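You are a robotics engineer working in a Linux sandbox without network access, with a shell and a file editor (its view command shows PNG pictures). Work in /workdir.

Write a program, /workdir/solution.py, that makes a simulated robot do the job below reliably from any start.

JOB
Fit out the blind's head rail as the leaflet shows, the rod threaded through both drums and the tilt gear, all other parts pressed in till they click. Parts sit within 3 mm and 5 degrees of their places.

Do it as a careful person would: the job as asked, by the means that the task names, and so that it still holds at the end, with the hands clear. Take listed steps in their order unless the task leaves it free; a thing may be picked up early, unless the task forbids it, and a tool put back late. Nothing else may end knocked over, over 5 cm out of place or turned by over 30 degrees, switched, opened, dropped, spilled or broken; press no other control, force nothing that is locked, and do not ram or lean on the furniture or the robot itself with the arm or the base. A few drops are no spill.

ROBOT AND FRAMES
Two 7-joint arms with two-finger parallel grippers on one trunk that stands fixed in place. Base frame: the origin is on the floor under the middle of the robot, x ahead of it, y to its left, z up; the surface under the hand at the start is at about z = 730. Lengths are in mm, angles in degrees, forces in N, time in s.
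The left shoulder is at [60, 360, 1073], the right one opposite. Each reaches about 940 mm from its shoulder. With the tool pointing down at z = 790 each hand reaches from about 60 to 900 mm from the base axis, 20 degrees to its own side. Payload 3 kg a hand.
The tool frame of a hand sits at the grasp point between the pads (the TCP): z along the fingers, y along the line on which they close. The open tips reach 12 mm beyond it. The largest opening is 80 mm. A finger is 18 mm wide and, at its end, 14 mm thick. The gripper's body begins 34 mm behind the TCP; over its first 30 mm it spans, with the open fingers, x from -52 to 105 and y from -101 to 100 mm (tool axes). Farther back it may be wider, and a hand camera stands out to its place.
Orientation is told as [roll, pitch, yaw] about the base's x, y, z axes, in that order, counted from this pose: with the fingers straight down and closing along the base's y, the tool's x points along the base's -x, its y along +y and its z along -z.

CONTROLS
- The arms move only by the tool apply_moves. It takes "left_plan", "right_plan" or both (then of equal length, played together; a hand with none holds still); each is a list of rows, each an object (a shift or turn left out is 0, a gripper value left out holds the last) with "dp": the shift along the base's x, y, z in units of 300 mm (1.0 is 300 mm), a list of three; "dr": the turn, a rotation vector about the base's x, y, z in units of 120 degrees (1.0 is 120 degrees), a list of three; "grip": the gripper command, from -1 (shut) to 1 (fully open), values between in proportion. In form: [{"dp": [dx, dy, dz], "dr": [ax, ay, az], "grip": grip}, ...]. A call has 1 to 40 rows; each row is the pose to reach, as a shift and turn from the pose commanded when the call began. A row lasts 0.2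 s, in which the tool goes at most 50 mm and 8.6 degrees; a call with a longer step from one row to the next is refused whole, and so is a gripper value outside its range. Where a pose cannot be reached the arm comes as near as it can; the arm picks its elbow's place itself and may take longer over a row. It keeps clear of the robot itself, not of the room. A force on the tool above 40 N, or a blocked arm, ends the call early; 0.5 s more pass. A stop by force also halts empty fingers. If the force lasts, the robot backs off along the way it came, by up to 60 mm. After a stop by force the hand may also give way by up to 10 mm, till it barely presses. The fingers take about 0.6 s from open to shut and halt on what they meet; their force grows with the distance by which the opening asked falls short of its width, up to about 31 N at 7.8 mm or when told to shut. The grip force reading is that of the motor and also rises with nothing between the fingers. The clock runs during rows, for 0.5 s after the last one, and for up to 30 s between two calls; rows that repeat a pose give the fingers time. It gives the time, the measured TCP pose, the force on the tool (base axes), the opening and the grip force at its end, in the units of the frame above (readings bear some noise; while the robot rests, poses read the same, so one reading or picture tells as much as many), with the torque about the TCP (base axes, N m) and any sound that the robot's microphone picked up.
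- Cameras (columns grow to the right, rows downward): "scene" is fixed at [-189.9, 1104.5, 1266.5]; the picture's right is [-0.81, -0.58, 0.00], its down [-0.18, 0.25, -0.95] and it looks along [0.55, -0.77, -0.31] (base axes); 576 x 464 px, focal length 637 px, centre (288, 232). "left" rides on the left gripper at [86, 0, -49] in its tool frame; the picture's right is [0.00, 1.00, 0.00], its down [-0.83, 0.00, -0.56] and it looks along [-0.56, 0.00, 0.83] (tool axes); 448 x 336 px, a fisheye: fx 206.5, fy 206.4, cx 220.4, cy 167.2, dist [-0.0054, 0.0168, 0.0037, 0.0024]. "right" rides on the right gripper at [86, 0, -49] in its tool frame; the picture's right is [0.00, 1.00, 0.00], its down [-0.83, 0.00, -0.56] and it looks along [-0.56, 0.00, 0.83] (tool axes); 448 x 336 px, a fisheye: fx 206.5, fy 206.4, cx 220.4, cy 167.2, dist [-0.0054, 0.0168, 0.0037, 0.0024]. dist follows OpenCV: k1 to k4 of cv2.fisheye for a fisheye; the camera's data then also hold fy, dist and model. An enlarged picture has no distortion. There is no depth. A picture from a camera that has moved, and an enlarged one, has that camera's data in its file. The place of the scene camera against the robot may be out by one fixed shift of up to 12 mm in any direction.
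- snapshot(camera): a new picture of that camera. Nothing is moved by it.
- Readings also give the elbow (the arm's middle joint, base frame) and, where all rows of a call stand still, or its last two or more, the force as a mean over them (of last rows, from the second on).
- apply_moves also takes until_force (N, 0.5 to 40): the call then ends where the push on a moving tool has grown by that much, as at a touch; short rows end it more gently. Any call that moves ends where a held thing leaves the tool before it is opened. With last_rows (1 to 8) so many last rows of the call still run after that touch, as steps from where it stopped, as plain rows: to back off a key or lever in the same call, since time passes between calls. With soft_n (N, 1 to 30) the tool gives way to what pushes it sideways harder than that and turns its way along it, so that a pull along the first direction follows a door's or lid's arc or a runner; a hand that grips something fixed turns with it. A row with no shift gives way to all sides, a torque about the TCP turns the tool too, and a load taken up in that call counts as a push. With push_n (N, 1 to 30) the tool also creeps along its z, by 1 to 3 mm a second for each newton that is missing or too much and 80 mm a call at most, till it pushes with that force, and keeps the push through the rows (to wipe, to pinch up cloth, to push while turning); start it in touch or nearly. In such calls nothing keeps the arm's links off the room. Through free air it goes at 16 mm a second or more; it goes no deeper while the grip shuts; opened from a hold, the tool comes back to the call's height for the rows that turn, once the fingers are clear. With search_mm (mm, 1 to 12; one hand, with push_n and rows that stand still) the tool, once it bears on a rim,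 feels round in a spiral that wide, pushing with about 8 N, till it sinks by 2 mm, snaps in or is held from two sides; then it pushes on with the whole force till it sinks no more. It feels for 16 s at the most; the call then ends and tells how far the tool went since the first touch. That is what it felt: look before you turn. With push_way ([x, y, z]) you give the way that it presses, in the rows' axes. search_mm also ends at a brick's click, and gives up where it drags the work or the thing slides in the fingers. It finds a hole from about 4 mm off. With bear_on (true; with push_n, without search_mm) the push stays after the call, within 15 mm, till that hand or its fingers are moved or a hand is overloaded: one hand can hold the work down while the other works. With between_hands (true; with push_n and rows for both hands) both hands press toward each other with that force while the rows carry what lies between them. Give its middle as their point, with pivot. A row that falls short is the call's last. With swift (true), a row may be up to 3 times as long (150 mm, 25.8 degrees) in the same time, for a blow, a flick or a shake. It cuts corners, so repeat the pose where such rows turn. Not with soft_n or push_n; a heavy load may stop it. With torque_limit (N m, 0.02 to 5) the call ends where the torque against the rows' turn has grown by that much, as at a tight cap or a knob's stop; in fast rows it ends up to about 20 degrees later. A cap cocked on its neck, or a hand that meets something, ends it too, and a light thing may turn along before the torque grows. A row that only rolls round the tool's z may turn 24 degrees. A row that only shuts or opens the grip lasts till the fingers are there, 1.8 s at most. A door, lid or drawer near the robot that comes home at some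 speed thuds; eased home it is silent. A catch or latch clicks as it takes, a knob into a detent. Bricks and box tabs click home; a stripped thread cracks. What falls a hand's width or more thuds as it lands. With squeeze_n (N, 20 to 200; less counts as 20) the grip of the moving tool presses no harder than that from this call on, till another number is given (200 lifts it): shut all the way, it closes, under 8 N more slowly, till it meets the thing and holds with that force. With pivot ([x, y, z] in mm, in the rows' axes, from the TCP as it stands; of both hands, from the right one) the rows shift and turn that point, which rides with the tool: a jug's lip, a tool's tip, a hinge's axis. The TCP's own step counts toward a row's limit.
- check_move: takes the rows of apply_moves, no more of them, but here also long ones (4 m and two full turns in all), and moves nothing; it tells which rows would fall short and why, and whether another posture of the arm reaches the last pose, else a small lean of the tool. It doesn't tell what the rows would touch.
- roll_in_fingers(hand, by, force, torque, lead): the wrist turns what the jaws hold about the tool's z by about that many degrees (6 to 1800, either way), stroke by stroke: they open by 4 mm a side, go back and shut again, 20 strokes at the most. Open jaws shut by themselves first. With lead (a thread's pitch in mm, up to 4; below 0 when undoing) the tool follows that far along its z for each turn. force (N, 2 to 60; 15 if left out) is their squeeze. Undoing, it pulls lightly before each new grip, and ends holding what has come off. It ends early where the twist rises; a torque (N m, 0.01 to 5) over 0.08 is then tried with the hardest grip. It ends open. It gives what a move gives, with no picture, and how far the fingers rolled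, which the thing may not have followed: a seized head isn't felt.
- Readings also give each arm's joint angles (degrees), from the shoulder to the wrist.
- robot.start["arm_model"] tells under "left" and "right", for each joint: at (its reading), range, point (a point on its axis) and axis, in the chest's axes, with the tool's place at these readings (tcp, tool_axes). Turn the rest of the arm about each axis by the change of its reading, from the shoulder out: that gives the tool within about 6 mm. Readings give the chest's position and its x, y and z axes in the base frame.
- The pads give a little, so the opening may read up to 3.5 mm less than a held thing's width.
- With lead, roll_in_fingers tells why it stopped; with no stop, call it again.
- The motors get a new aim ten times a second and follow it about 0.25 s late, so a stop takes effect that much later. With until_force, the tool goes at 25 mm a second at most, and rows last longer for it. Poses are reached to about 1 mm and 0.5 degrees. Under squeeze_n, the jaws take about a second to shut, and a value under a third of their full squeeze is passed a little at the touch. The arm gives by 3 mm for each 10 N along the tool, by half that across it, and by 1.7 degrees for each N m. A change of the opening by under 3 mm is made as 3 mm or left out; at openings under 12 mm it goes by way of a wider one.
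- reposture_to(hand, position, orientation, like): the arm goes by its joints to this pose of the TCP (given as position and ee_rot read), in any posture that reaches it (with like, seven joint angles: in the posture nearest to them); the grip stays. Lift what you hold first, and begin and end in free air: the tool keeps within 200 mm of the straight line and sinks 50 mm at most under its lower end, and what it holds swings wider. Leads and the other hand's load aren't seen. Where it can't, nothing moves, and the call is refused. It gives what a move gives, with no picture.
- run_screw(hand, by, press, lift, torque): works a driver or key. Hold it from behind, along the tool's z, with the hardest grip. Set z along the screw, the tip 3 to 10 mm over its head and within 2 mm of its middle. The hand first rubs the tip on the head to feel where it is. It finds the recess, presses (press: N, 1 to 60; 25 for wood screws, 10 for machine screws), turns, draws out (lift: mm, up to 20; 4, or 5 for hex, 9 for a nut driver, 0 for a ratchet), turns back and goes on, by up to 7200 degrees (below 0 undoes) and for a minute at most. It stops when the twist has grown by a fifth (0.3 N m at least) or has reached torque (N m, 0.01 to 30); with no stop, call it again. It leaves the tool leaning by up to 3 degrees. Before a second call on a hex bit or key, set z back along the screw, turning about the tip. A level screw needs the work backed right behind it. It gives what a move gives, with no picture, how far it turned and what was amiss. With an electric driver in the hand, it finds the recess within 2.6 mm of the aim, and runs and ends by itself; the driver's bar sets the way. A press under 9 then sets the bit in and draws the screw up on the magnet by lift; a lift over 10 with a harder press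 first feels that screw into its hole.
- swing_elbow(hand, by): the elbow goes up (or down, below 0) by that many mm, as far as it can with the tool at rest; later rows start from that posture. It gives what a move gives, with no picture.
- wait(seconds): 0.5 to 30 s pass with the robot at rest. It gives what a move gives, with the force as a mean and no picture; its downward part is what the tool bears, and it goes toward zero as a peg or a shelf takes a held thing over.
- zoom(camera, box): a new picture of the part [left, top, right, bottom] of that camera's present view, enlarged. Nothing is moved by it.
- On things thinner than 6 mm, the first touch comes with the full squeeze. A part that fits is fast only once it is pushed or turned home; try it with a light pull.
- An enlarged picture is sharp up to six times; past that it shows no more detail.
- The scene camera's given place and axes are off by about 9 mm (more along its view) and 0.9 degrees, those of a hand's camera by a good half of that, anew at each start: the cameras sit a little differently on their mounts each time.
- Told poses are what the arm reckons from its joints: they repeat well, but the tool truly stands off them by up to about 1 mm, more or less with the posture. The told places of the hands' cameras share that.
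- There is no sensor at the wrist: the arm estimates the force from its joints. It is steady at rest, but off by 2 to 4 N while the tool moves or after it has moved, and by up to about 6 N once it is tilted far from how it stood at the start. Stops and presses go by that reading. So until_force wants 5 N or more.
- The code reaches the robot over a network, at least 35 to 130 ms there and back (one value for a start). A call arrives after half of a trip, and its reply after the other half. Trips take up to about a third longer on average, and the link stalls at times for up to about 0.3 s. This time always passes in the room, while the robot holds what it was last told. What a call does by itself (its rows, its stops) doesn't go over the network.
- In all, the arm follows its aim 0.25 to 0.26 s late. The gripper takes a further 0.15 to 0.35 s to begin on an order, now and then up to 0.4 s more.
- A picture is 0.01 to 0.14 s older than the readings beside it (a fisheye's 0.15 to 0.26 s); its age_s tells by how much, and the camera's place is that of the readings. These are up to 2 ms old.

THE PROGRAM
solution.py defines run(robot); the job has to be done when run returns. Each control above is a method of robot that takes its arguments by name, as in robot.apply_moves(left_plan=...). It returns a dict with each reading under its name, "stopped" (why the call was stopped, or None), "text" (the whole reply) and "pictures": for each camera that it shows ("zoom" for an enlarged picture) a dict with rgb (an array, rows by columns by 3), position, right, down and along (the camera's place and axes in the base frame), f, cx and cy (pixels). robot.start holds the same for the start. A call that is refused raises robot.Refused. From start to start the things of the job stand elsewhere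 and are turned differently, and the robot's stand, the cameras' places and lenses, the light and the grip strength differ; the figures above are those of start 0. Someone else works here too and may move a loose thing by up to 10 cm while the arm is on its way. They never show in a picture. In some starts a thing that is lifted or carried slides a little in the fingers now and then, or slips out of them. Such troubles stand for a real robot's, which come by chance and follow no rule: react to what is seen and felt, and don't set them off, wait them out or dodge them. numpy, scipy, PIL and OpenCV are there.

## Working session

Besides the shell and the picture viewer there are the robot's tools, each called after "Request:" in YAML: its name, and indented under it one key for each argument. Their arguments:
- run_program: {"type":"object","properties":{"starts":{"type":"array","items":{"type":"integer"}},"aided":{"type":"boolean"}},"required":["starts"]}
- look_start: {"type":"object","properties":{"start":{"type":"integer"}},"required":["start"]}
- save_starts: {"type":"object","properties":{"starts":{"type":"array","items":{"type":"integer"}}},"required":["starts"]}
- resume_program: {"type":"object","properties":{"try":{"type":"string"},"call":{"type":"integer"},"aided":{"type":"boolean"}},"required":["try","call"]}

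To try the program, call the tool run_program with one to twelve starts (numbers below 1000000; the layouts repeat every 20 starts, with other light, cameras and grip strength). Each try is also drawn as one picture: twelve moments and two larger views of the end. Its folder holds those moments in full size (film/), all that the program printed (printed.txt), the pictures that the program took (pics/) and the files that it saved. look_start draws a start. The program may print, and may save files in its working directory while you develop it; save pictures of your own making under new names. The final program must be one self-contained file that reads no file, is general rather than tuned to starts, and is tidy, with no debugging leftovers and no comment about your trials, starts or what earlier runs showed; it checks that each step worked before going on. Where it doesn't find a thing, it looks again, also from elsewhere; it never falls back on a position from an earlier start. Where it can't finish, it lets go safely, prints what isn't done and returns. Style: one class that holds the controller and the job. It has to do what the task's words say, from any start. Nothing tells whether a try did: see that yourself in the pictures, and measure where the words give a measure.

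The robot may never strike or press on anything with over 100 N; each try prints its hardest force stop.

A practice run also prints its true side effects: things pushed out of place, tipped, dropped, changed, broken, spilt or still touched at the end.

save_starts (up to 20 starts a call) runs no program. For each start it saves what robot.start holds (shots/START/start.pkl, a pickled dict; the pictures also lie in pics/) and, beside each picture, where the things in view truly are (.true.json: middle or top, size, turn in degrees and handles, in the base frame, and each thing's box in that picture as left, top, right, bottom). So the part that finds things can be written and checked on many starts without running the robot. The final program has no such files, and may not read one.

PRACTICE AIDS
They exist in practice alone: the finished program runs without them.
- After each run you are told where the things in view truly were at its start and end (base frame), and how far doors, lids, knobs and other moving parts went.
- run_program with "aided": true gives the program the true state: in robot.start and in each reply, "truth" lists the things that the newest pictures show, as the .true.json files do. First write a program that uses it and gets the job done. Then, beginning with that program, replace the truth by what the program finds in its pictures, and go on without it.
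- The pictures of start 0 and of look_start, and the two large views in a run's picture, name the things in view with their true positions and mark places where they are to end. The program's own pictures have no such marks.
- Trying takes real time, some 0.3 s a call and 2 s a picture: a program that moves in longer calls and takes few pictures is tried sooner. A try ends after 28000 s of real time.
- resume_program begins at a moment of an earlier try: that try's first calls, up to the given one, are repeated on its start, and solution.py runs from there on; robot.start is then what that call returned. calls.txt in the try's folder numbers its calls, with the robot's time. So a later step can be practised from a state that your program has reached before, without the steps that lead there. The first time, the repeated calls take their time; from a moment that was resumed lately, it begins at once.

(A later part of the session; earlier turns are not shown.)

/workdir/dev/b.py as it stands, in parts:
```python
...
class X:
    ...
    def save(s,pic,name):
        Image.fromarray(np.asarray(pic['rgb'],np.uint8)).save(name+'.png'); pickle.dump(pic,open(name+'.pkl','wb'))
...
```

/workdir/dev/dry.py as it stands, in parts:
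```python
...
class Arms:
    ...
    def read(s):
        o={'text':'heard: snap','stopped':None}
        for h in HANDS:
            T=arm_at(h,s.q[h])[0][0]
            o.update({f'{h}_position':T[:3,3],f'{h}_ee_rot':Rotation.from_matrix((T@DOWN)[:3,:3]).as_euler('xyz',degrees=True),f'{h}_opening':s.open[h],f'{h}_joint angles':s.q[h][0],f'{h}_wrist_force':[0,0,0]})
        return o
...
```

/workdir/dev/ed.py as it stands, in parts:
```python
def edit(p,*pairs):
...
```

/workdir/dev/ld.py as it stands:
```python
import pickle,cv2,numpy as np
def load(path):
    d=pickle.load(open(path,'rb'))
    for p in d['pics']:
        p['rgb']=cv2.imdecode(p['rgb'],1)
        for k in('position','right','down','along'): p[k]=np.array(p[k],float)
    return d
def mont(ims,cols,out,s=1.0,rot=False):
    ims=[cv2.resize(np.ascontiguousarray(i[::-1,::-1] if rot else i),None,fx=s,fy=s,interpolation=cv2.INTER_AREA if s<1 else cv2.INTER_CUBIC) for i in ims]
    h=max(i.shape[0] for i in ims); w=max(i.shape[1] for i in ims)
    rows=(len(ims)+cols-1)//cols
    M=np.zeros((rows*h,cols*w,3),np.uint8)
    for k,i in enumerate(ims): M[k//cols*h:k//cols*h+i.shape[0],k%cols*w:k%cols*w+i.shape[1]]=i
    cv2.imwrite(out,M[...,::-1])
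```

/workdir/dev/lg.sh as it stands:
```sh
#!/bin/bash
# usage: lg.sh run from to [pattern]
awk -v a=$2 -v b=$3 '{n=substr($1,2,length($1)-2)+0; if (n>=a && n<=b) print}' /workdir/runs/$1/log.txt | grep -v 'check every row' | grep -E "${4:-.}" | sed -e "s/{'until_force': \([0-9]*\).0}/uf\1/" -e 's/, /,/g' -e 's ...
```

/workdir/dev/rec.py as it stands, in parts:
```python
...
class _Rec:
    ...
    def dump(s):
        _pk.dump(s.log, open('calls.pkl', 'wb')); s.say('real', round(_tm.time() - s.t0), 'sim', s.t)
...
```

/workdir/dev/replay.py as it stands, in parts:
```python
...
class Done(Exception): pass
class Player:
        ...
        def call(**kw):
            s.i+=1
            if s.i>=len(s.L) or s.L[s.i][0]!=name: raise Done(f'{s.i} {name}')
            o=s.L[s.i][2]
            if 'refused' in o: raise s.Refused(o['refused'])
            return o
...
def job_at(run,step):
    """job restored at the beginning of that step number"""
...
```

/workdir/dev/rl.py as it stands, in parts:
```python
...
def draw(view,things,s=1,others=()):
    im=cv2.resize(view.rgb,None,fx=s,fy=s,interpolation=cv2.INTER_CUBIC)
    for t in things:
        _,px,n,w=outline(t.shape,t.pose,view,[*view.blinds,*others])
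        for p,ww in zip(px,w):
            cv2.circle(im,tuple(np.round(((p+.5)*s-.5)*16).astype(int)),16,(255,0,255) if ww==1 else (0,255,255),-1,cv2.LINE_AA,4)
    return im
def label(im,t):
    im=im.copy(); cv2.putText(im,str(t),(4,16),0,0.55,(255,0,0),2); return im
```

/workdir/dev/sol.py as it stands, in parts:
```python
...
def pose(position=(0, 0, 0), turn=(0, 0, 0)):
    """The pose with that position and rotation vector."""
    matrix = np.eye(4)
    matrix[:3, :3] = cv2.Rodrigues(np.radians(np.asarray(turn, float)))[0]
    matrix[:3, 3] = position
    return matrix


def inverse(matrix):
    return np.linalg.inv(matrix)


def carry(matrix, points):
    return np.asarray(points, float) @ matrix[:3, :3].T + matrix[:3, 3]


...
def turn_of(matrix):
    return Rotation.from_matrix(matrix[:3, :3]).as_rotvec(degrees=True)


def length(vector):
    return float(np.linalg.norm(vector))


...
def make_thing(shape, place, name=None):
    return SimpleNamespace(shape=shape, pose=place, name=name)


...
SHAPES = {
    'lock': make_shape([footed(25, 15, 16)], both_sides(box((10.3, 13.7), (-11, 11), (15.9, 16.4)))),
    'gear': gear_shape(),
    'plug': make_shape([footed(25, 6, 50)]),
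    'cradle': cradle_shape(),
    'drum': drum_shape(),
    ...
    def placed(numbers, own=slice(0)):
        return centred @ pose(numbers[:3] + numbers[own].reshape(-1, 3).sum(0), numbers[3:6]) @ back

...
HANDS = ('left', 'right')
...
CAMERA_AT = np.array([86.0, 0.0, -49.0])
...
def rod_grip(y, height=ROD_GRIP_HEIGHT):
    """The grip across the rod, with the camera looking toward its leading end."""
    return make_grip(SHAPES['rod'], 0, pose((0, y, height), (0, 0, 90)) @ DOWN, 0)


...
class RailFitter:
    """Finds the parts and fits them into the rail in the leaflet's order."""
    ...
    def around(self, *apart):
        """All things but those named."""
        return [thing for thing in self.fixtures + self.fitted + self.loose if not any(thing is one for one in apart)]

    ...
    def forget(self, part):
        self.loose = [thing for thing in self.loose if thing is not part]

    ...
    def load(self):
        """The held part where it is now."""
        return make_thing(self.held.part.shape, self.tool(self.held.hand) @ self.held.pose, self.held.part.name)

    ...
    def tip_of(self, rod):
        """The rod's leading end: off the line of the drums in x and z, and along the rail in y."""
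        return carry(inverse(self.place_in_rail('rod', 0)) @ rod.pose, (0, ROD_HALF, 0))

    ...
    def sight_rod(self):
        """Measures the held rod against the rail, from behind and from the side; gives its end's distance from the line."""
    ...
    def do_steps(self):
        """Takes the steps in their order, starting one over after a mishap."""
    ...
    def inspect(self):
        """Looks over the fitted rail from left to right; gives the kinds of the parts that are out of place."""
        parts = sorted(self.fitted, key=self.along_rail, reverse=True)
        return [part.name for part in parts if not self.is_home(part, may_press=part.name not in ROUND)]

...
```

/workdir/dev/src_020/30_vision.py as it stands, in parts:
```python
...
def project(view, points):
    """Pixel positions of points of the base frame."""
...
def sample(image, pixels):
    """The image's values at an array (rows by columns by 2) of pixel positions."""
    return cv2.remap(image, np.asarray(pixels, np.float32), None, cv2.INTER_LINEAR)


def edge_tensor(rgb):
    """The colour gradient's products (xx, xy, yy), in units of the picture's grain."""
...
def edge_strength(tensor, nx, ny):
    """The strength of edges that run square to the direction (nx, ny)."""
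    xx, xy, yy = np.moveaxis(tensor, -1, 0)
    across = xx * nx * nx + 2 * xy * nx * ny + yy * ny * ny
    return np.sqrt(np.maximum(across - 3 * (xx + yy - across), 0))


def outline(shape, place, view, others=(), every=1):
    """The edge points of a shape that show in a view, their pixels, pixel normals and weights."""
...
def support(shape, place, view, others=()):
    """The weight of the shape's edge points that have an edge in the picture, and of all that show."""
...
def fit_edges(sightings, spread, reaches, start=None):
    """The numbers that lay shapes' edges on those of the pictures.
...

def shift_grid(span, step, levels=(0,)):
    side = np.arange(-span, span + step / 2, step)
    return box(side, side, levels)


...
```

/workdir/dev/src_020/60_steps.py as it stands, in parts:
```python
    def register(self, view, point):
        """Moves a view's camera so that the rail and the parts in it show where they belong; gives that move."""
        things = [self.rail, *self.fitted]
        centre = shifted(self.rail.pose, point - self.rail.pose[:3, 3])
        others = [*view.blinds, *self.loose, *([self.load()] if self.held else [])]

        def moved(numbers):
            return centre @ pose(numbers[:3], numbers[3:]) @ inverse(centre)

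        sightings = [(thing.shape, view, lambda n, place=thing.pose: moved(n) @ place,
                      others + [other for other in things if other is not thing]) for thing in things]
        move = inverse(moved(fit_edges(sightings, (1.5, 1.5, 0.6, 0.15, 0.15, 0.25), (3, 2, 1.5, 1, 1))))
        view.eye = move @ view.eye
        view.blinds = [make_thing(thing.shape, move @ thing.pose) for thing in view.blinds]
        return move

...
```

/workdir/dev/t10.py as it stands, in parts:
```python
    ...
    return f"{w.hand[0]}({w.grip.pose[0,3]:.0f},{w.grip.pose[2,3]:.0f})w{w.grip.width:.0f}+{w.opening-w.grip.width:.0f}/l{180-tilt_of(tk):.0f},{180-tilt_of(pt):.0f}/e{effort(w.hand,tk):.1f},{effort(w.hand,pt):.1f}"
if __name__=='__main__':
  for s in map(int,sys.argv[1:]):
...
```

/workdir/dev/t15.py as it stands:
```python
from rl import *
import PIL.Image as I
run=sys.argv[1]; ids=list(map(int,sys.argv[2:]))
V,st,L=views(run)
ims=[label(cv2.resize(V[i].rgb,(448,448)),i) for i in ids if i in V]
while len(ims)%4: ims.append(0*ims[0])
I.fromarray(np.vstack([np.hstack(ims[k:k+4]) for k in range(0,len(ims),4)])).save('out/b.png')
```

View /workdir/dev/out/b.png

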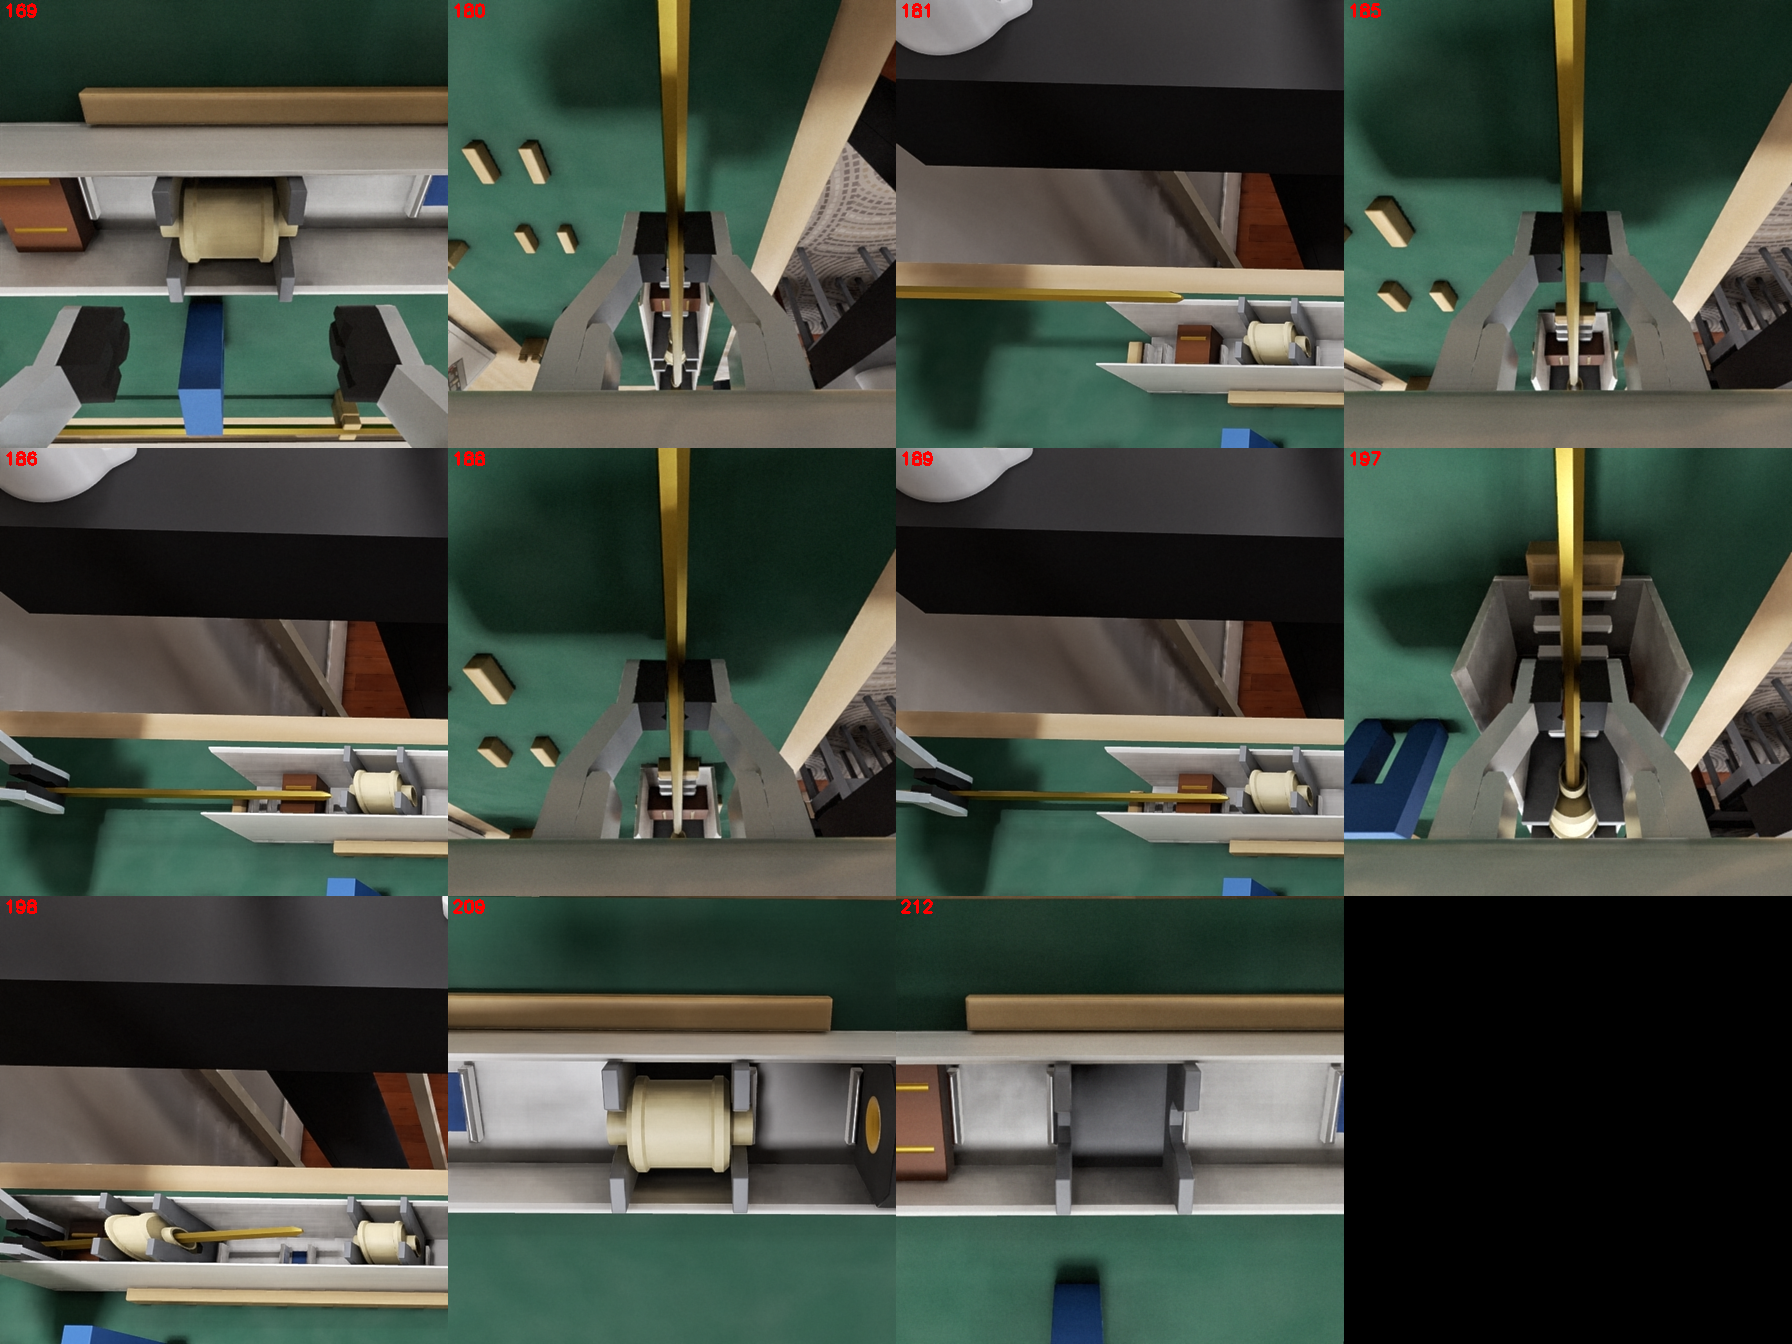

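```bash
cd /workdir/dev; W=210 bash lg.sh 021_start59 169 198 'register|best_fit|rod_end|FOUND'; cat t19.py; cat replay.py; cat rl.py
```

```text
[169] register -> <[-1.7,-0.3,0.2] [0.1,0.0,0.1]> 0.1s
[169] best_fit -> (<[489.8,51.2,757.5] [0.3,0.0,0.3]>,0.74) 0.1s
[174] rod_end -> -18.25 0.0s
[181] register -> <[0.0,-0.4,-1.3] [-0.2,0.0,-0.1]> 0.3s
[181] register -> <[1.0,6.0,-0.8] [0.3,0.0,-0.0]> 0.2s
[181] rod_end -> -1.75 0.0s
[186] register -> <[-0.0,0.2,-0.4] [-0.0,0.0,-0.1]> 0.2s
[186] register -> <[0.7,0.6,-0.3] [-0.0,-0.0,0.1]> 0.2s
[186] rod_end -> 2.25 0.0s
[189] register -> <[-0.1,-0.1,-0.3] [-0.0,0.0,-0.0]> 0.2s
[189] register -> <[-1.1,0.7,1.8] [-0.1,0.1,0.0]> 0.2s
[189] rod_end -> -0.25 0.0s
[198] register -> <[-0.4,0.9,-0.0] [0.1,0.0,-0.1]> 0.2s
[198] register -> <[2.1,2.7,-1.2] [0.0,-0.1,-0.1]> 0.2s
[198] rod_end -> -2.50 0.0s
"""New sight_rod on the recorded views of old runs."""
from rl import *
import re,glob
from replay import Player
for pat in sys.argv[1:]:
  for d in sorted(glob.glob(f'/workdir/runs/{pat}*')):
    run=d.split('/')[-1]; T=open(d+'/log.txt').read().split('\n')
    S=[(int(m.group(1)),eval(m.group(2)),eval(m.group(3)),eval(m.group(4))) for l in T for m in [re.match(r'\[(\d+)\] sight_rod tip (\[.*?\]) held <(\[.*?\]) (\[.*?\])>',l)] if m]
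    if not S: continue
    from replay import job_at
    job=job_at(run,7); L=job.robot.L; rod=[t for t in job.loose if t.name=='rod'][0]; job.forget(rod)
    prev=-99
    for n,tip,hp,hr in S:
        job.readings=[o for nm,k,o in L[:n] if nm in('apply_moves','reposture_to') and 'refused' not in o][-1]; job.robot.i=n-2
        if n-prev>30 or tip[2]>38: job.held=SimpleNamespace(hand='right',part=rod,pose=inverse(rod_grip(-27).pose),width=6.5)
        prev=n
        try: job.sight_rod()
        except RuntimeError as e: print(e)
        h=inverse(job.held.pose)
        pitch=np.degrees(np.arcsin(job.held.pose[2,1])); yaw=np.degrees(np.arcsin(job.held.pose[1,1]))
        print(run[-7:],n,'old',np.round(tip,1),'new',job.tip_of(job.load()).round(1),'held',h[:3,3].round(1),f'p{pitch:.2f} y{yaw:.2f}',flush=True)
"""Replay a recorded run through the program (as long as it makes the same kinds of calls)."""
from rl import *
import sol
class Done(Exception): pass
class Player:
    class Refused(Exception): pass
    def __init__(s,L,i): s.L=L; s.i=i; s.start=L[0][2]
    def __getattr__(s,name):
        def call(**kw):
            s.i+=1
            if s.i>=len(s.L) or s.L[s.i][0]!=name: raise Done(f'{s.i} {name}')
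            o=s.L[s.i][2]
            if 'refused' in o: raise s.Refused(o['refused'])
            return o
        return call
def job_at(run,step):
    """job restored at the beginning of that step number"""
    L=calls(run); st=pickle.load(open(f'/workdir/runs/{run}/state.pkl','rb'))
    i,s=next((i,s) for i,s in st['states'].items() if len(s['steps'])==10-step)
    job=RailFitter(Player(L,i))
    mk=lambda T:[make_thing(SHAPES[t[0]],np.array(t[1]),t[0]) for t in T]
    job.mounts,job.casts,job.steps=s['mounts'],s['casts'],s['steps']
    job.fixtures,job.loose,job.fitted=mk(s['things']),mk(s['loose']),mk(s['fitted'])
    job.board,job.rail,job.rests,job.table=job.fixtures[:4]
    job.lenses={h:SimpleNamespace(rgb=np.zeros((336,448,3),np.uint8),**w) for h,w in s['lenses'].items()}
    job.readings=s['readings']
    return job
"""Load a recorded run and rebuild its views."""
import sys; sys.path.insert(0,'/workdir/dev')
import pickle, numpy as np, cv2
from sol import *
from ld import mont
def calls(run):
    L=pickle.load(open(f'/workdir/runs/{run}/calls.pkl','rb'))
    for n,k,o in L:
        for p in (o.get('pictures') or {}).values():
            p['rgb']=cv2.imdecode(p['rgb'],1)
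    return L
class Fake:
    def __init__(s,start): s.start=start
def views(run):
    L=calls(run); st=pickle.load(open(f'/workdir/runs/{run}/state.pkl','rb'))
    job=RailFitter(Fake(L[0][2])); job.mounts=st['mounts']; job.casts=st['casts']
    V={}
    for i,(n,k,o) in enumerate(L):
        if n=='apply_moves' and 'refused' not in o: job.readings=o
        if n in('snapshot','zoom') and 'refused' not in o:
            V[i]=job.view_of(k['camera'],o['pictures'][k['camera'] if n=='snapshot' else 'zoom']); V[i].hand=k['camera']; V[i].kind=n
    return V,st,L
def draw(view,things,s=1,others=()):
    im=cv2.resize(view.rgb,None,fx=s,fy=s,interpolation=cv2.INTER_CUBIC)
    for t in things:
        _,px,n,w=outline(t.shape,t.pose,view,[*view.blinds,*others])
        for p,ww in zip(px,w):
            cv2.circle(im,tuple(np.round(((p+.5)*s-.5)*16).astype(int)),16,(255,0,255) if ww==1 else (0,255,255),-1,cv2.LINE_AA,4)
    return im
def label(im,t):
    im=im.copy(); cv2.putText(im,str(t),(4,16),0,0.55,(255,0,0),2); return im
```

```bash
cd /workdir/dev; cat > t22.py <<'E'
"""Overlay of sight_rod on recorded views: t22.py run call..."""
from rl import *
import re, PIL.Image as I
from replay import job_at
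run=sys.argv[1]; want=list(map(int,sys.argv[2:]))
T=open(f'/workdir/runs/{run}/log.txt').read().split('\n')
S=[int(m.group(1)) for l in T for m in [re.match(r'\[(\d+)\] sight_rod tip',l)] if m]
job=job_at(run,7); L=job.robot.L; rod=[t for t in job.loose if t.name=='rod'][0]; job.forget(rod)
job.held=SimpleNamespace(hand='right',part=rod,pose=inverse(rod_grip(-27).pose),width=6.5)
got=[]; z=job.zoom
def zoom(*a): got.append(z(*a)); return got[-1]
job.zoom=zoom; ims=[]
for n in S:
    job.readings=[o for nm,k,o in L[:n] if nm in('apply_moves','reposture_to') and 'refused' not in o][-1]; job.robot.i=n-2
    try: job.sight_rod()
    except RuntimeError as e: print(e)
    print(n,job.tip_of(job.load()).round(1),inverse(job.held.pose)[:3,3].round(1), got[-1].rgb.shape)
    if n in want:
        v=got[-1]; im=draw(v,[job.load(),job.rail,*job.fitted],2,job.around()); h=im.shape[0]
        raw=cv2.resize(v.rgb,None,fx=2,fy=2,interpolation=cv2.INTER_CUBIC)
        ims+=[label(im[int(h*.6):int(h*.92)],n)]
        if n==want[-1]: ims+=[raw[int(h*.6):int(h*.92)]]
I.fromarray(np.vstack(ims)).save('out/b.png')
E
python3 t22.py 021_start59 181 186 189
```

```text
181 [  -1.9 -140.5   41.4] [  0.6 -26.8   7.8] (448, 448, 3)
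186 [   1.5 -138.6    3. ] [  0.4 -28.3   3.9] (448, 448, 3)
189 [   1.  -140.5    0.6] [  0.4 -27.8   1.9] (448, 448, 3)
198 [ 0.4 34.4 14.5] [  0.4 -23.6   2.1] (448, 448, 3)
```

View /workdir/dev/out/b.png

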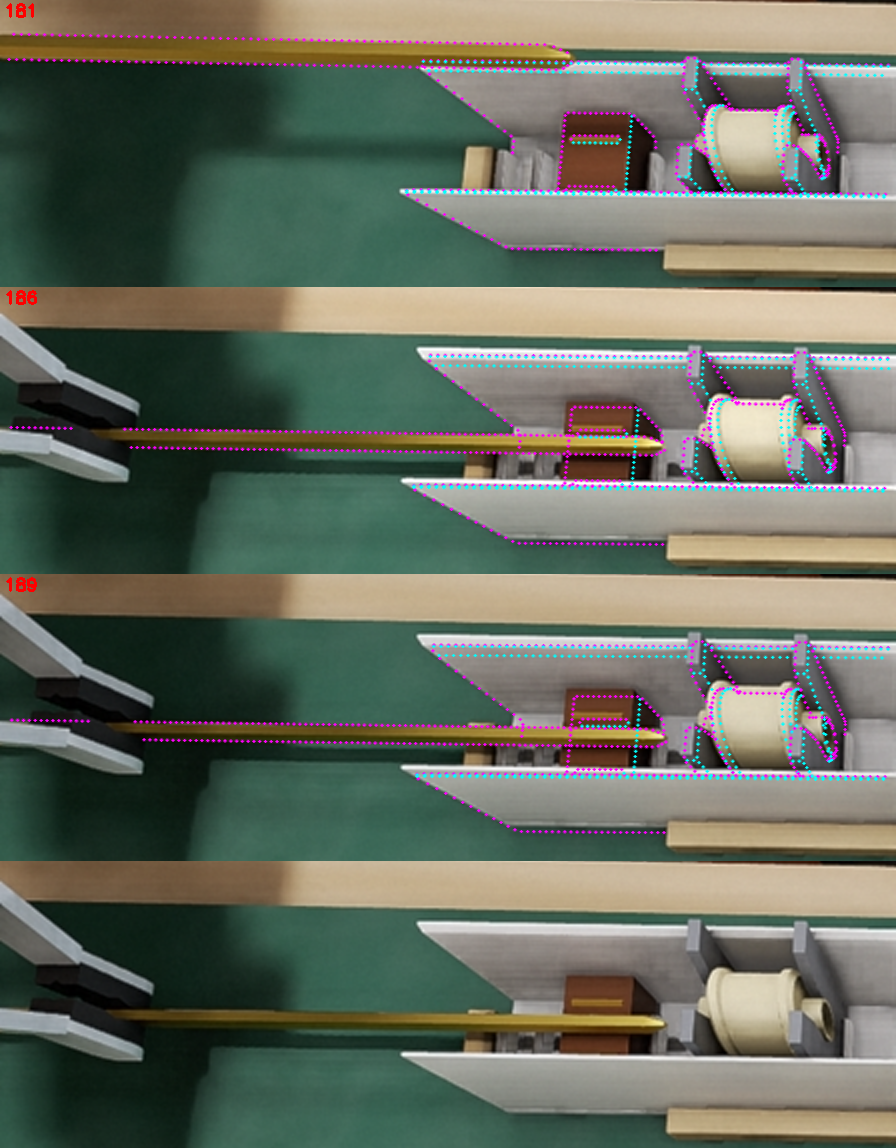

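```bash
cd /workdir/dev; cat > t23.py <<'E'
import sys,glob,re,numpy as np,pickle
sys.path.insert(0,'/workdir/dev')
from sol import *
for pat in sys.argv[1:]:
  for d in sorted(glob.glob(f'/workdir/runs/{pat}*')):
    T=open(d+'/log.txt').read().split('\n'); st=pickle.load(open(d+'/state.pkl','rb'))
    R=[(int(m.group(1)),np.array(eval(m.group(2)))) for l in T for m in [re.match(r'\[(\d+)\] register -> <(\[.*?\]) ',l)] if m]
    big=[f'{n}:{np.round(v).astype(int).tolist()}'.replace(' ','') for n,v in R if length(v)>3.5]
    M=[(pose(-CAMERA_AT)@st['mounts'][h]@pose(CAMERA_AT)) for h in HANDS]
    print(d[-11:],' '.join(f'{np.round(m[:3,3],1).tolist()}{turn_of(m).round(1).tolist()}'.replace(' ','') for m in M),len(R),' '.join(big)[:120])
E
python3 t23.py 020 021; W=250 bash lg.sh 021_start59 0 24 'best_fit|calibrate'
```

```text
020_start52 [4.8,3.8,0.8][0.3,0.3,-0.2] [-1.1,-1.8,-1.2][-0.4,-0.2,0.0] 39 180:[3,-4,0] 188:[3,-2,0] 233:[2,4,0] 307:[2,-4,-1] 308:[3,-3,-1]
020_start86 [-5.0,-1.6,-1.2][0.4,0.1,0.1] [-0.5,-1.6,-11.7][0.1,-0.1,0.0] 39 217:[-2,4,1]
020_start89 [2.1,0.4,2.7][0.0,-0.2,0.5] [-9.1,-2.0,6.5][0.2,0.5,-0.3] 39 113:[0,4,-1] 184:[-4,2,2] 189:[-3,2,2] 192:[-3,2,2] 201:[-4,4,3]
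021_start42 [3.7,2.0,-11.0][0.3,0.1,0.1] [1.3,-2.1,-2.1][0.2,-0.4,-0.0] 37 63:[-1,-4,0]
021_start47 [1.5,-3.1,2.9][-0.1,-0.4,0.3] [-2.9,2.8,1.2][0.3,-0.2,-0.0] 37 189:[1,5,0] 194:[1,4,1] 203:[0,7,1]
021_start54 [-0.7,4.5,-1.2][-0.4,-0.0,-0.2] [0.2,-2.2,-0.6][0.0,0.5,0.2] 39 176:[0,7,1] 179:[0,7,1]
021_start55 [3.6,0.8,2.1][0.7,-0.1,0.0] [-0.7,0.6,-6.0][0.1,-0.1,-0.1] 40 85:[-2,5,-1] 130:[-2,4,0] 165:[-2,3,1] 170:[-1,4,1] 177:[-2,6,2] 180:[-2,6,1]
021_start56 [-6.5,-1.6,-0.5][-0.3,0.3,-0.1] [-0.1,-5.3,-4.7][-0.2,-0.2,-0.1] 45 253:[-1,4,1] 256:[0,5,1] 265:[-2,3,1] 268:[-2,4,1]
021_start58 [0.8,5.4,1.5][-0.0,0.5,-0.1] [2.9,-3.5,-7.6][-0.3,0.3,0.2] 42 220:[-2,4,1]
021_start59 [-9.8,0.5,10.1][0.4,-0.0,-0.2] [-5.5,1.1,3.6][-0.1,0.2,0.1] 27 85:[3,-2,-1] 181:[1,6,-1] 198:[2,3,-1]
021_start60 [1.4,0.7,1.3][0.5,-0.3,-0.3] [0.4,0.5,-1.0][-0.2,0.0,0.2] 43 216:[-2,3,1] 219:[-2,3,1]
021_start64 [3.6,0.7,-1.4][-0.5,-0.2,0.3] [5.7,3.7,-10.3][-0.2,-0.1,-0.1] 45 211:[-1,7,0] 214:[-2,7,0] 217:[-1,7,0]
021_start90 [1.8,2.0,5.7][0.1,-0.2,0.1] [-8.8,0.5,7.1][-0.1,-0.1,-0.1] 37 86:[-2,4,-1] 113:[-2,6,0] 193:[0,4,2]
[4] best_fit -> (<[483.7,219.1,1066.4] [0.0,-155.8,0.1]>,0.75) 0.1s
[5] best_fit -> (<[485.1,-181.5,1058.9] [0.2,-155.7,0.3]>,0.84) 0.1s
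[15] best_fit -> (<[488.4,146.3,748.8] [0.0,0.0,-0.5]>,0.83) 0.2s
[15] best_fit -> (<[488.1,146.5,746.9] [0.0,-0.0,-0.4]>,0.89) 0.2s
[15] best_fit -> (<[489.0,147.3,748.0] [-0.0,0.1,-0.6]>,0.94) 0.2s
[15] best_fit -> (<[490.8,145.1,749.4] [-0.1,-0.1,-0.3]>,0.84) 0.3s
[15] calibrate -> <[489.7,145.9,748.4] [0.0,-0.0,-0.1]> 3.4s
[24] best_fit -> (<[490.1,148.5,748.7] [-0.0,-0.0,0.2]>,0.84) 0.2s
[24] best_fit -> (<[490.7,146.9,749.4] [-0.1,0.1,0.1]>,0.91) 0.2s
[24] best_fit -> (<[490.8,147.2,748.6] [-0.0,0.1,0.0]>,0.73) 0.3s
[24] best_fit -> (<[489.1,147.0,749.2] [0.1,-0.1,0.1]>,0.88) 0.3s
[24] calibrate -> <[490.3,147.1,748.9] [0.0,-0.0,-0.0]> 3.2s
```

```bash
cd /workdir/dev; W=260 bash lg.sh 021_start58 59 68; echo; W=260 bash lg.sh 021_start42 48 56 'REFUSED|SWING|reposture|t[0-9]'; python3 t15.py 021_start60 112 276 278 56; cp out/b.png out/b1.png;  python3 t15.py 021_start58 106 291 293 61; cp out/b.png out/b2.png; python3 -c "
import PIL.Image as I,numpy as np
I.fromarray(np.vstack([np.array(I.open('out/b%d.png'%k)) for k in (1,2)])).resize((1344,672)).save('out/b.png')"
```

```text
[59] register -> <[0.5,2.1,0.3] [0.1,-0.0,-0.1]> 0.0s
[59] best_fit -> (<[339.7,22.6,817.9] [0.1,-0.2,-0.4]>,0.91) 0.0s
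[59] best_fit -> (<[340.0,22.7,817.6] [0.1,-0.4,-0.4]>,0.91) 0.0s
[59] in hand lock moved by <[-0.6,0.1,-0.7] [0.1,-0.0,-0.1]>
[60] t119.8 R n2 p[339.6,22.8,828.0] r[0.1,0.1,0.2] F[-0.6,0.1,0.6] o28.7 
[61] t120.9 R n2 p[340.7,21.5,827.0] r[0.1,0.1,0.2] F[-0.4,-0.1,1.0] o28.7 
[62] t122.0 R n2 p[340.7,21.6,828.1] r[-0.2,-0.2,0.2] F[-0.2,-0.3,0.5] o28.7 
[63] t124.8 R n3 p[340.7,22.7,777.9] r[0.1,0.2,0.2] F[-1.1,-0.5,0.6] o28.7 uf12 
[64] t127.9 R n20 p[340.8,22.4,773.2] r[-0.6,0.4,0.1] F[-2.5,-2.9,2.8] o28.7 {'until_force': 28.4} ['heard: snap'] stopped in row 13 (right hand): force passed its limit at 40 N (the readings are from after the stop); the com
[65] t129.2 R n2 p[341.0,22.4,773.3] r[0.0,0.3,0.1] F[-0.8,-0.1,0.3] o36.7 
[66] t131.0 R n6 p[341.1,22.7,829.6] r[0.0,0.3,0.1] F[-0.4,0.3,0.4] o36.7 
[67] register -> <[-0.1,1.0,0.3] [0.1,-0.1,-0.2]> 0.1s
[67] best_fit -> (<[339.6,22.4,751.1] [-0.3,-0.5,-0.2]>,0.83) 0.1s
[67] misfit -> 0.16 0.3s
[67] STEP gear 180
[67] choose -> {hand=left grip={pose=<[0.0,0.0,41.0] [179.0,-0.0,18.8]> width=34.00 cost=0.40} opening=48.00} 0.3s
[68] t135.5 R n15 p[579.8,-382.9,1040.7] r[-0.1,0.0,-0.2] F[-1.2,0.0,-0.1] o36.7 

[48] t98.5 R n15 p[372.9,-335.6,829.6] r[-0.3,0.3,84.3] F[0.5,0.8,1.2] o44.0 
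[49] t99.5 R n2 p[373.0,-335.6,850.9] r[-0.3,0.3,84.3] F[-0.3,0.6,-0.5] o44.0 
[50] reposture right [16.4,-9.6,-14.4,171.6,-9.0,17.7,-73.5] None
[51] reposture right [36.6,-11.1,-38.7,171.0,-23.0,18.9,-64.1] None
[52] reposture right [57.1,-16.3,-64.4,169.3,-41.5,22.9,-51.5] None
[53] REFUSED reposture_to it found no way there; nothing moved
[54] SWING {'hand': 'right','by': -39.368987313124535} [67.1,-24.4,-77.7,167.5,-55.9,29.6,-41.8] 0 | right_grip_force: 0.0 | right_joint angles: [67.1,-24.4,-77.7,167.5,-55.9,29.6,-41.8] | right_elbow: [89.8,-497.0,1368.1] | right hand out of reach,approached 
[55] t105.5 R n2 p[373.8,-334.8,829.8] r[0.0,-0.1,84.3] F[0.1,-0.4,2.1] o44.0 
```

View /workdir/dev/out/b.png

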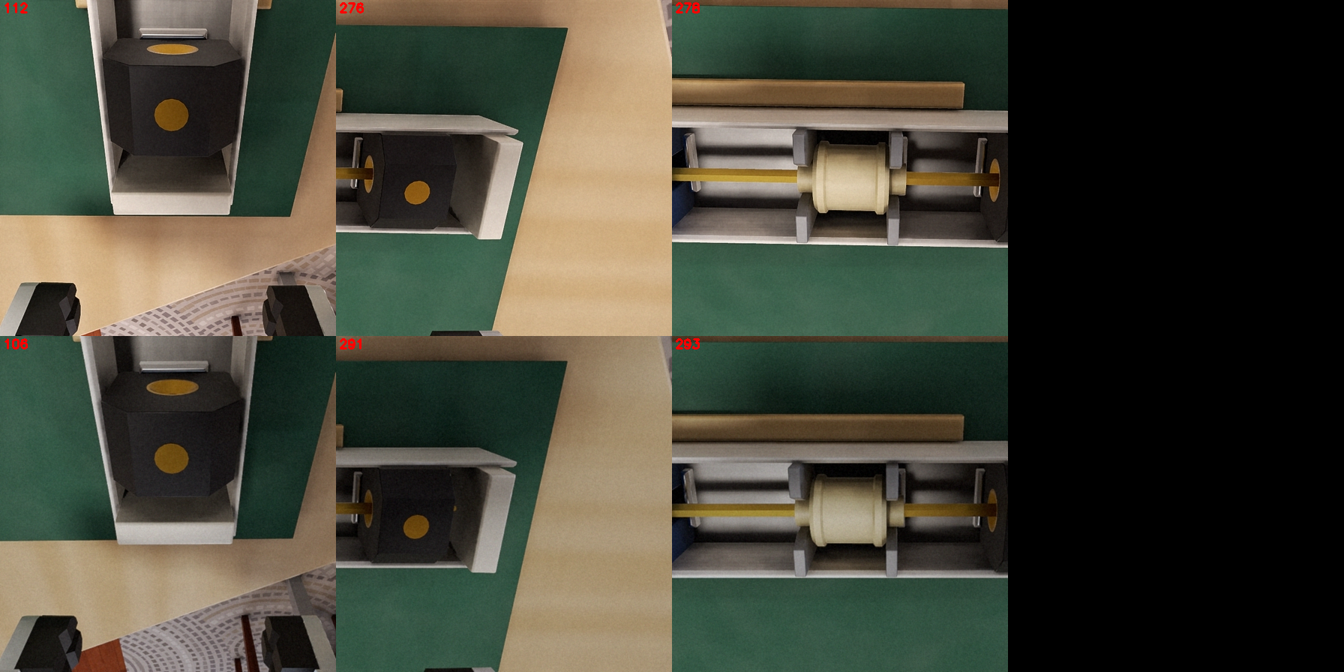

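```bash
cd /workdir/dev; cp sol.py out/sol_020.py; cat > t24.py <<'E'
"""Dump the inputs of register() from replays of recorded runs (needs the sol.py that made them)."""
from rl import *
import glob,copy
from replay import job_at,Done
import sol
name=lambda shape: next(k for k,v in SHAPES.items() if v is shape)
th=lambda L:[(name(t.shape),t.pose.copy()) for t in L]
for run in sys.argv[1:]:
    job=job_at(run,1); out=[]; reg=job.register; sol.print=lambda *a:0
    def register(view,point):
        v={k:x for k,x in vars(view).items() if k not in('tensor','colours','blinds')}; v['eye']=view.eye.copy()
        out.append(dict(n=job.robot.i,view=v,blinds=th(view.blinds),point=np.array(point),rail=job.rail.pose.copy(),fitted=th(job.fitted),loose=th(job.loose),
                        fixtures=th(job.fixtures),load=th([job.load()]) if job.held else [],caller=sys._getframe(1).f_code.co_name,part=th([sys._getframe(1).f_locals['part']]) if sys._getframe(1).f_code.co_name=='misfit' else None))
        if run.endswith('59') and job.robot.i>215: raise Done('enough')
        return reg(view,point)
    job.register=register
    try: job.do_steps(); job.inspect()
    except Done as e: print('ended',e)
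    pickle.dump(out,open(f'out/reg_{run}.pkl','wb')); print(run,len(out),job.robot.i,len(job.robot.L),flush=True)
E
export OMP_NUM_THREADS=1 OPENBLAS_NUM_THREADS=1; R=$(ls ../runs | grep -E '^02[01]'); time (echo $R | xargs -n1 -P2 python3 t24.py)
```

```text
020_start86 37 287 289
020_start52 37 312 314
020_start89 37 270 272
021_start42 35 277 279
021_start54 37 247 249
021_start47 35 270 272
021_start55 38 250 252
021_start58 40 302 304
021_start56 43 335 337
021_start60 41 287 289
021_start64 43 281 283
021_start90 35 259 261
Still running in the background as job /tmp/bash_jobs.1000/18237a09c486 (pid 7068).
```

```bash
cd /workdir/dev; sleep 120; cat /tmp/bash_jobs.1000/18237a09c486/stdout | tail -2; ps aux | grep t24 | head -3; ls -la out/reg_*59*
```

```text
021_start64 43 281 283
021_start90 35 259 261
agent     7077  0.0  0.0   3528  2412 ?        S    19:10   0:00 xargs -n1 -P2 python3 t24.py
agent     7125  0.0  0.0   4320  2664 ?        S    19:22   0:00 grep t24ls: cannot access 'out/reg_*59*': No such file or directory
```

```bash
cd /workdir/dev; kill -- -$(cat /tmp/bash_jobs.1000/18237a09c486/pid); sed -i "s/    job=job_at(run,1); out=\[\]/    job=job_at(run,1); job.robot.L=job.robot.L[:213 if run.endswith('59') else 9999]; out=[]/" t24.py; export OMP_NUM_THREADS=1 OPENBLAS_NUM_THREADS=1; python3 t24.py 021_start59
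python3 - <<'E'
from ed import edit
edit('30_vision.py',("def shift_grid(span, step, levels=(0,)):",'''def slide_onto(view, point, things, others):
    """The shift of the things round the point, across the line of sight, that lays their edges best on the picture's."""
    lines = [outline(thing.shape, thing.pose, view, others + [other for other in things if other is not thing]) for thing in things]
    _, pixels, normals, weights = map(np.concatenate, zip(*lines))
    shifts = shift_grid(11, 0.6) @ view.eye[:3, :3].T
    if len(pixels) < 5:
        return np.zeros(3)
    moves = project(view, point + shifts) - project(view, [point])
    strength = edge_strength(sample(view.tensor, pixels[:, None] + moves), normals[:, :1], normals[:, 1:])
    return shifts[np.argmax(weights @ (strength / (strength + 2)) * (1 - np.sum(shifts ** 2, axis=1) / 1200))]


def shift_grid(span, step, levels=(0,)):'''))
edit('60_steps.py',("        move = inverse(moved(fit_edges(sightings, (1.5, 1.5, 0.6, 0.15, 0.15, 0.25), (3, 2, 1.5, 1, 1))))",
"""        start = [*slide_onto(view, point, things, others) @ centre[:3, :3], 0, 0, 0]
        move = inverse(moved(fit_edges(sightings, (2.5, 2.5, 1, 0.15, 0.15, 0.25), (2.5, 2, 1.5, 1, 1), start)))"""))
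E
cd ..; python3 dev/build.py; cd dev; cat > t25.py <<'E'
"""Old against new register on dumped inputs."""
import sys,glob,pickle,time,importlib.util
sys.path.insert(0,'/workdir/dev'); sys.path.insert(0,'/workdir/dev/out')
import numpy as np, sol, sol_020
from types import SimpleNamespace
def setup(M,d):
    mk=lambda L:[M.make_thing(M.SHAPES[k],p.copy(),k) for k,p in L]
    job=M.RailFitter(SimpleNamespace(start={})); job.fixtures=mk(d['fixtures']); job.rail=job.fixtures[1]; job.fitted=mk(d['fitted']); job.loose=mk(d['loose'])
    if d['load']: job.held=True; job.load=lambda: mk(d['load'])[0]
    v=SimpleNamespace(**d['view'],colours={},blinds=mk(d['blinds'])); v.eye=v.eye.copy(); v.tensor=M.edge_tensor(v.rgb)
    return job,v
def agree(M,job,v):
    T=[job.rail,*job.fitted]; O=job.loose+([job.load()] if job.held else [])
    f,s=sum(M.support(t.shape,t.pose,v,O+[o for o in T if o is not t]) for t in T); return f/(s+3),s
if __name__=='__main__':
  for f in sys.argv[1:]:
    out=[]; lo=[]; dt=0
    for d in pickle.load(open(f,'rb')):
        r=[]
        for M in (sol_020,sol):
            job,v=setup(M,d); t=time.time(); mv=job.register(v,d['point']); dt=time.time()-t; r.append((M.carry(mv,d['point'])-d['point'],*agree(M,job,v)))
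        ray=d['point']-v.eye[:3,3]; ray/=np.linalg.norm(ray); diff=r[0][0]-r[1][0]; diff-=ray*(diff@ray); lo.append((round(r[1][1],2),d['n'],d['caller'][:4]))
        if np.linalg.norm(diff)>0.8: out.append(f"{d['n']}{d['caller'][:4]} {r[0][0].round(1).tolist()}{r[0][1]:.2f}>{r[1][0].round(1).tolist()}{r[1][1]:.2f}".replace(', ',','))
    print(f[-11:-4],f'{dt:.2f}s low',sorted(lo)[:2],'; '.join(out),flush=True)
E
ls out/reg_* | xargs -n1 -P2 python3 t25.py | sed 's/np.float64//g'
```

```text
ended 213 apply_moves
021_start59 22 213 213
start86 0.26s low [((0.53), 208, 'sigh'), ((0.56), 205, 'sigh')] 
start52 0.35s low [((0.54), 246, 'thre'), ((0.55), 250, 'thre')] 246thre [1.3,-1.5,0.3]0.68>[1.3,0.3,0.2]0.54; 250thre [1.2,-1.8,0.3]0.68>[1.1,0.6,0.3]0.55
start42 0.26s low [((0.49), 220, 'thre'), ((0.51), 193, 'sigh')] 220thre [-0.4,-1.3,0.6]0.60>[-0.4,1.1,0.6]0.49
start89 0.26s low [((0.53), 152, 'misf'), ((0.56), 240, 'misf')] 
start47 0.25s low [((0.54), 240, 'misf'), ((0.55), 203, 'sigh')] 
start54 0.27s low [((0.55), 217, 'misf'), ((0.57), 176, 'sigh')] 
start55 0.34s low [((0.53), 220, 'misf'), ((0.58), 165, 'sigh')] 106misf [0.1,-0.9,0.6]0.58>[-1.0,-1.9,1.6]0.71
start56 0.27s low [((0.5), 268, 'sigh'), ((0.51), 265, 'sigh')] 
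start59 0.27s low [((0.47), 198, 'sigh'), ((0.64), 138, 'misf')] 181sigh [-0.3,1.2,-0.7]0.63>[0.3,4.0,-1.9]0.70; 186sigh [0.8,1.7,-0.3]0.38>[1.8,2.0,-2.1]0.71; 189sigh [0.6,1.7,0.7]0.39>[1.8,2.1,-2.1]0.72; 198sigh [1.6,1.5,-0.6]0.49>[3.2,2.4,0.1]0.65
start58 0.25s low [((0.38), 205, 'sigh'), ((0.52), 200, 'sigh')] 205sigh [-0.2,0.2,0.1]0.52>[0.0,-1.7,-0.9]0.38
start60 0.28s low [((0.55), 253, 'misf'), ((0.56), 216, 'sigh')] 
start64 0.26s low [((0.45), 199, 'sigh'), ((0.53), 214, 'sigh')] 196sigh [0.7,-0.5,-0.1]0.46>[-1.6,-0.7,-0.2]0.56; 199sigh [-0.9,-0.3,-0.1]0.51>[1.1,-3.0,-1.2]0.45
start90 0.23s low [((0.58), 245, 'misf'), ((0.59), 136, 'misf')] 
```

```bash
cd /workdir/dev; python3 - <<'E'
from ed import edit
edit('60_steps.py',(("        sightings = [(thing.shape, view, lambda n, place=thing.pose: moved(n) @ place,","        view.eye = move @ view.eye"),
'''        def borne_out(numbers):
            found, shown = sum(support(shape, placed(numbers), view, hiding) for shape, _, placed, hiding in sightings)
            return found / (shown + 3)

        sightings = [(thing.shape, view, lambda n, place=thing.pose: moved(n) @ place,
                      others + [other for other in things if other is not thing]) for thing in things]
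        starts = [np.zeros(6), [*slide_onto(view, point, sightings) @ centre[:3, :3], 0, 0, 0]]
        fits = [fit_edges(sightings, (2, 2, 0.8, 0.15, 0.15, 0.25), (3, 2, 1.5, 1, 1), start) for start in starts]
        move = inverse(moved(max(fits, key=borne_out)))
'''))
E
sed -n 1,26p src/60_steps.py; cat ed.py
```

```text
    def register(self, view, point):
        """Moves a view's camera so that the rail and the parts in it show where they belong; gives that move."""
        things = [self.rail, *self.fitted]
        centre = shifted(self.rail.pose, point - self.rail.pose[:3, 3])
        others = [*view.blinds, *self.loose, *([self.load()] if self.held else [])]

        def moved(numbers):
            return centre @ pose(numbers[:3], numbers[3:]) @ inverse(centre)

        def borne_out(numbers):
            found, shown = sum(support(shape, placed(numbers), view, hiding) for shape, _, placed, hiding in sightings)
            return found / (shown + 3)

        sightings = [(thing.shape, view, lambda n, place=thing.pose: moved(n) @ place,
                      others + [other for other in things if other is not thing]) for thing in things]
        starts = [np.zeros(6), [*slide_onto(view, point, sightings) @ centre[:3, :3], 0, 0, 0]]
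        fits = [fit_edges(sightings, (2, 2, 0.8, 0.15, 0.15, 0.25), (3, 2, 1.5, 1, 1), start) for start in starts]
        move = inverse(moved(max(fits, key=borne_out)))
        view.eye = move @ view.eye
        view.blinds = [make_thing(thing.shape, move @ thing.pose) for thing in view.blinds]
        return move

    # ---- taking and letting go

    def load(self):
def edit(p,*pairs):
    p='/workdir/dev/src/'+p; s=open(p).read()
    for a,b in pairs:
        if isinstance(a,tuple):
            i=s.index(a[0]); j=s.index(a[1],i) if a[1] else len(s); s=s[:i]+b+s[j:]
        else:
            assert s.count(a)==1,(p,a,s.count(a)); s=s.replace(a,b)
    open(p,'w').write(s)
```

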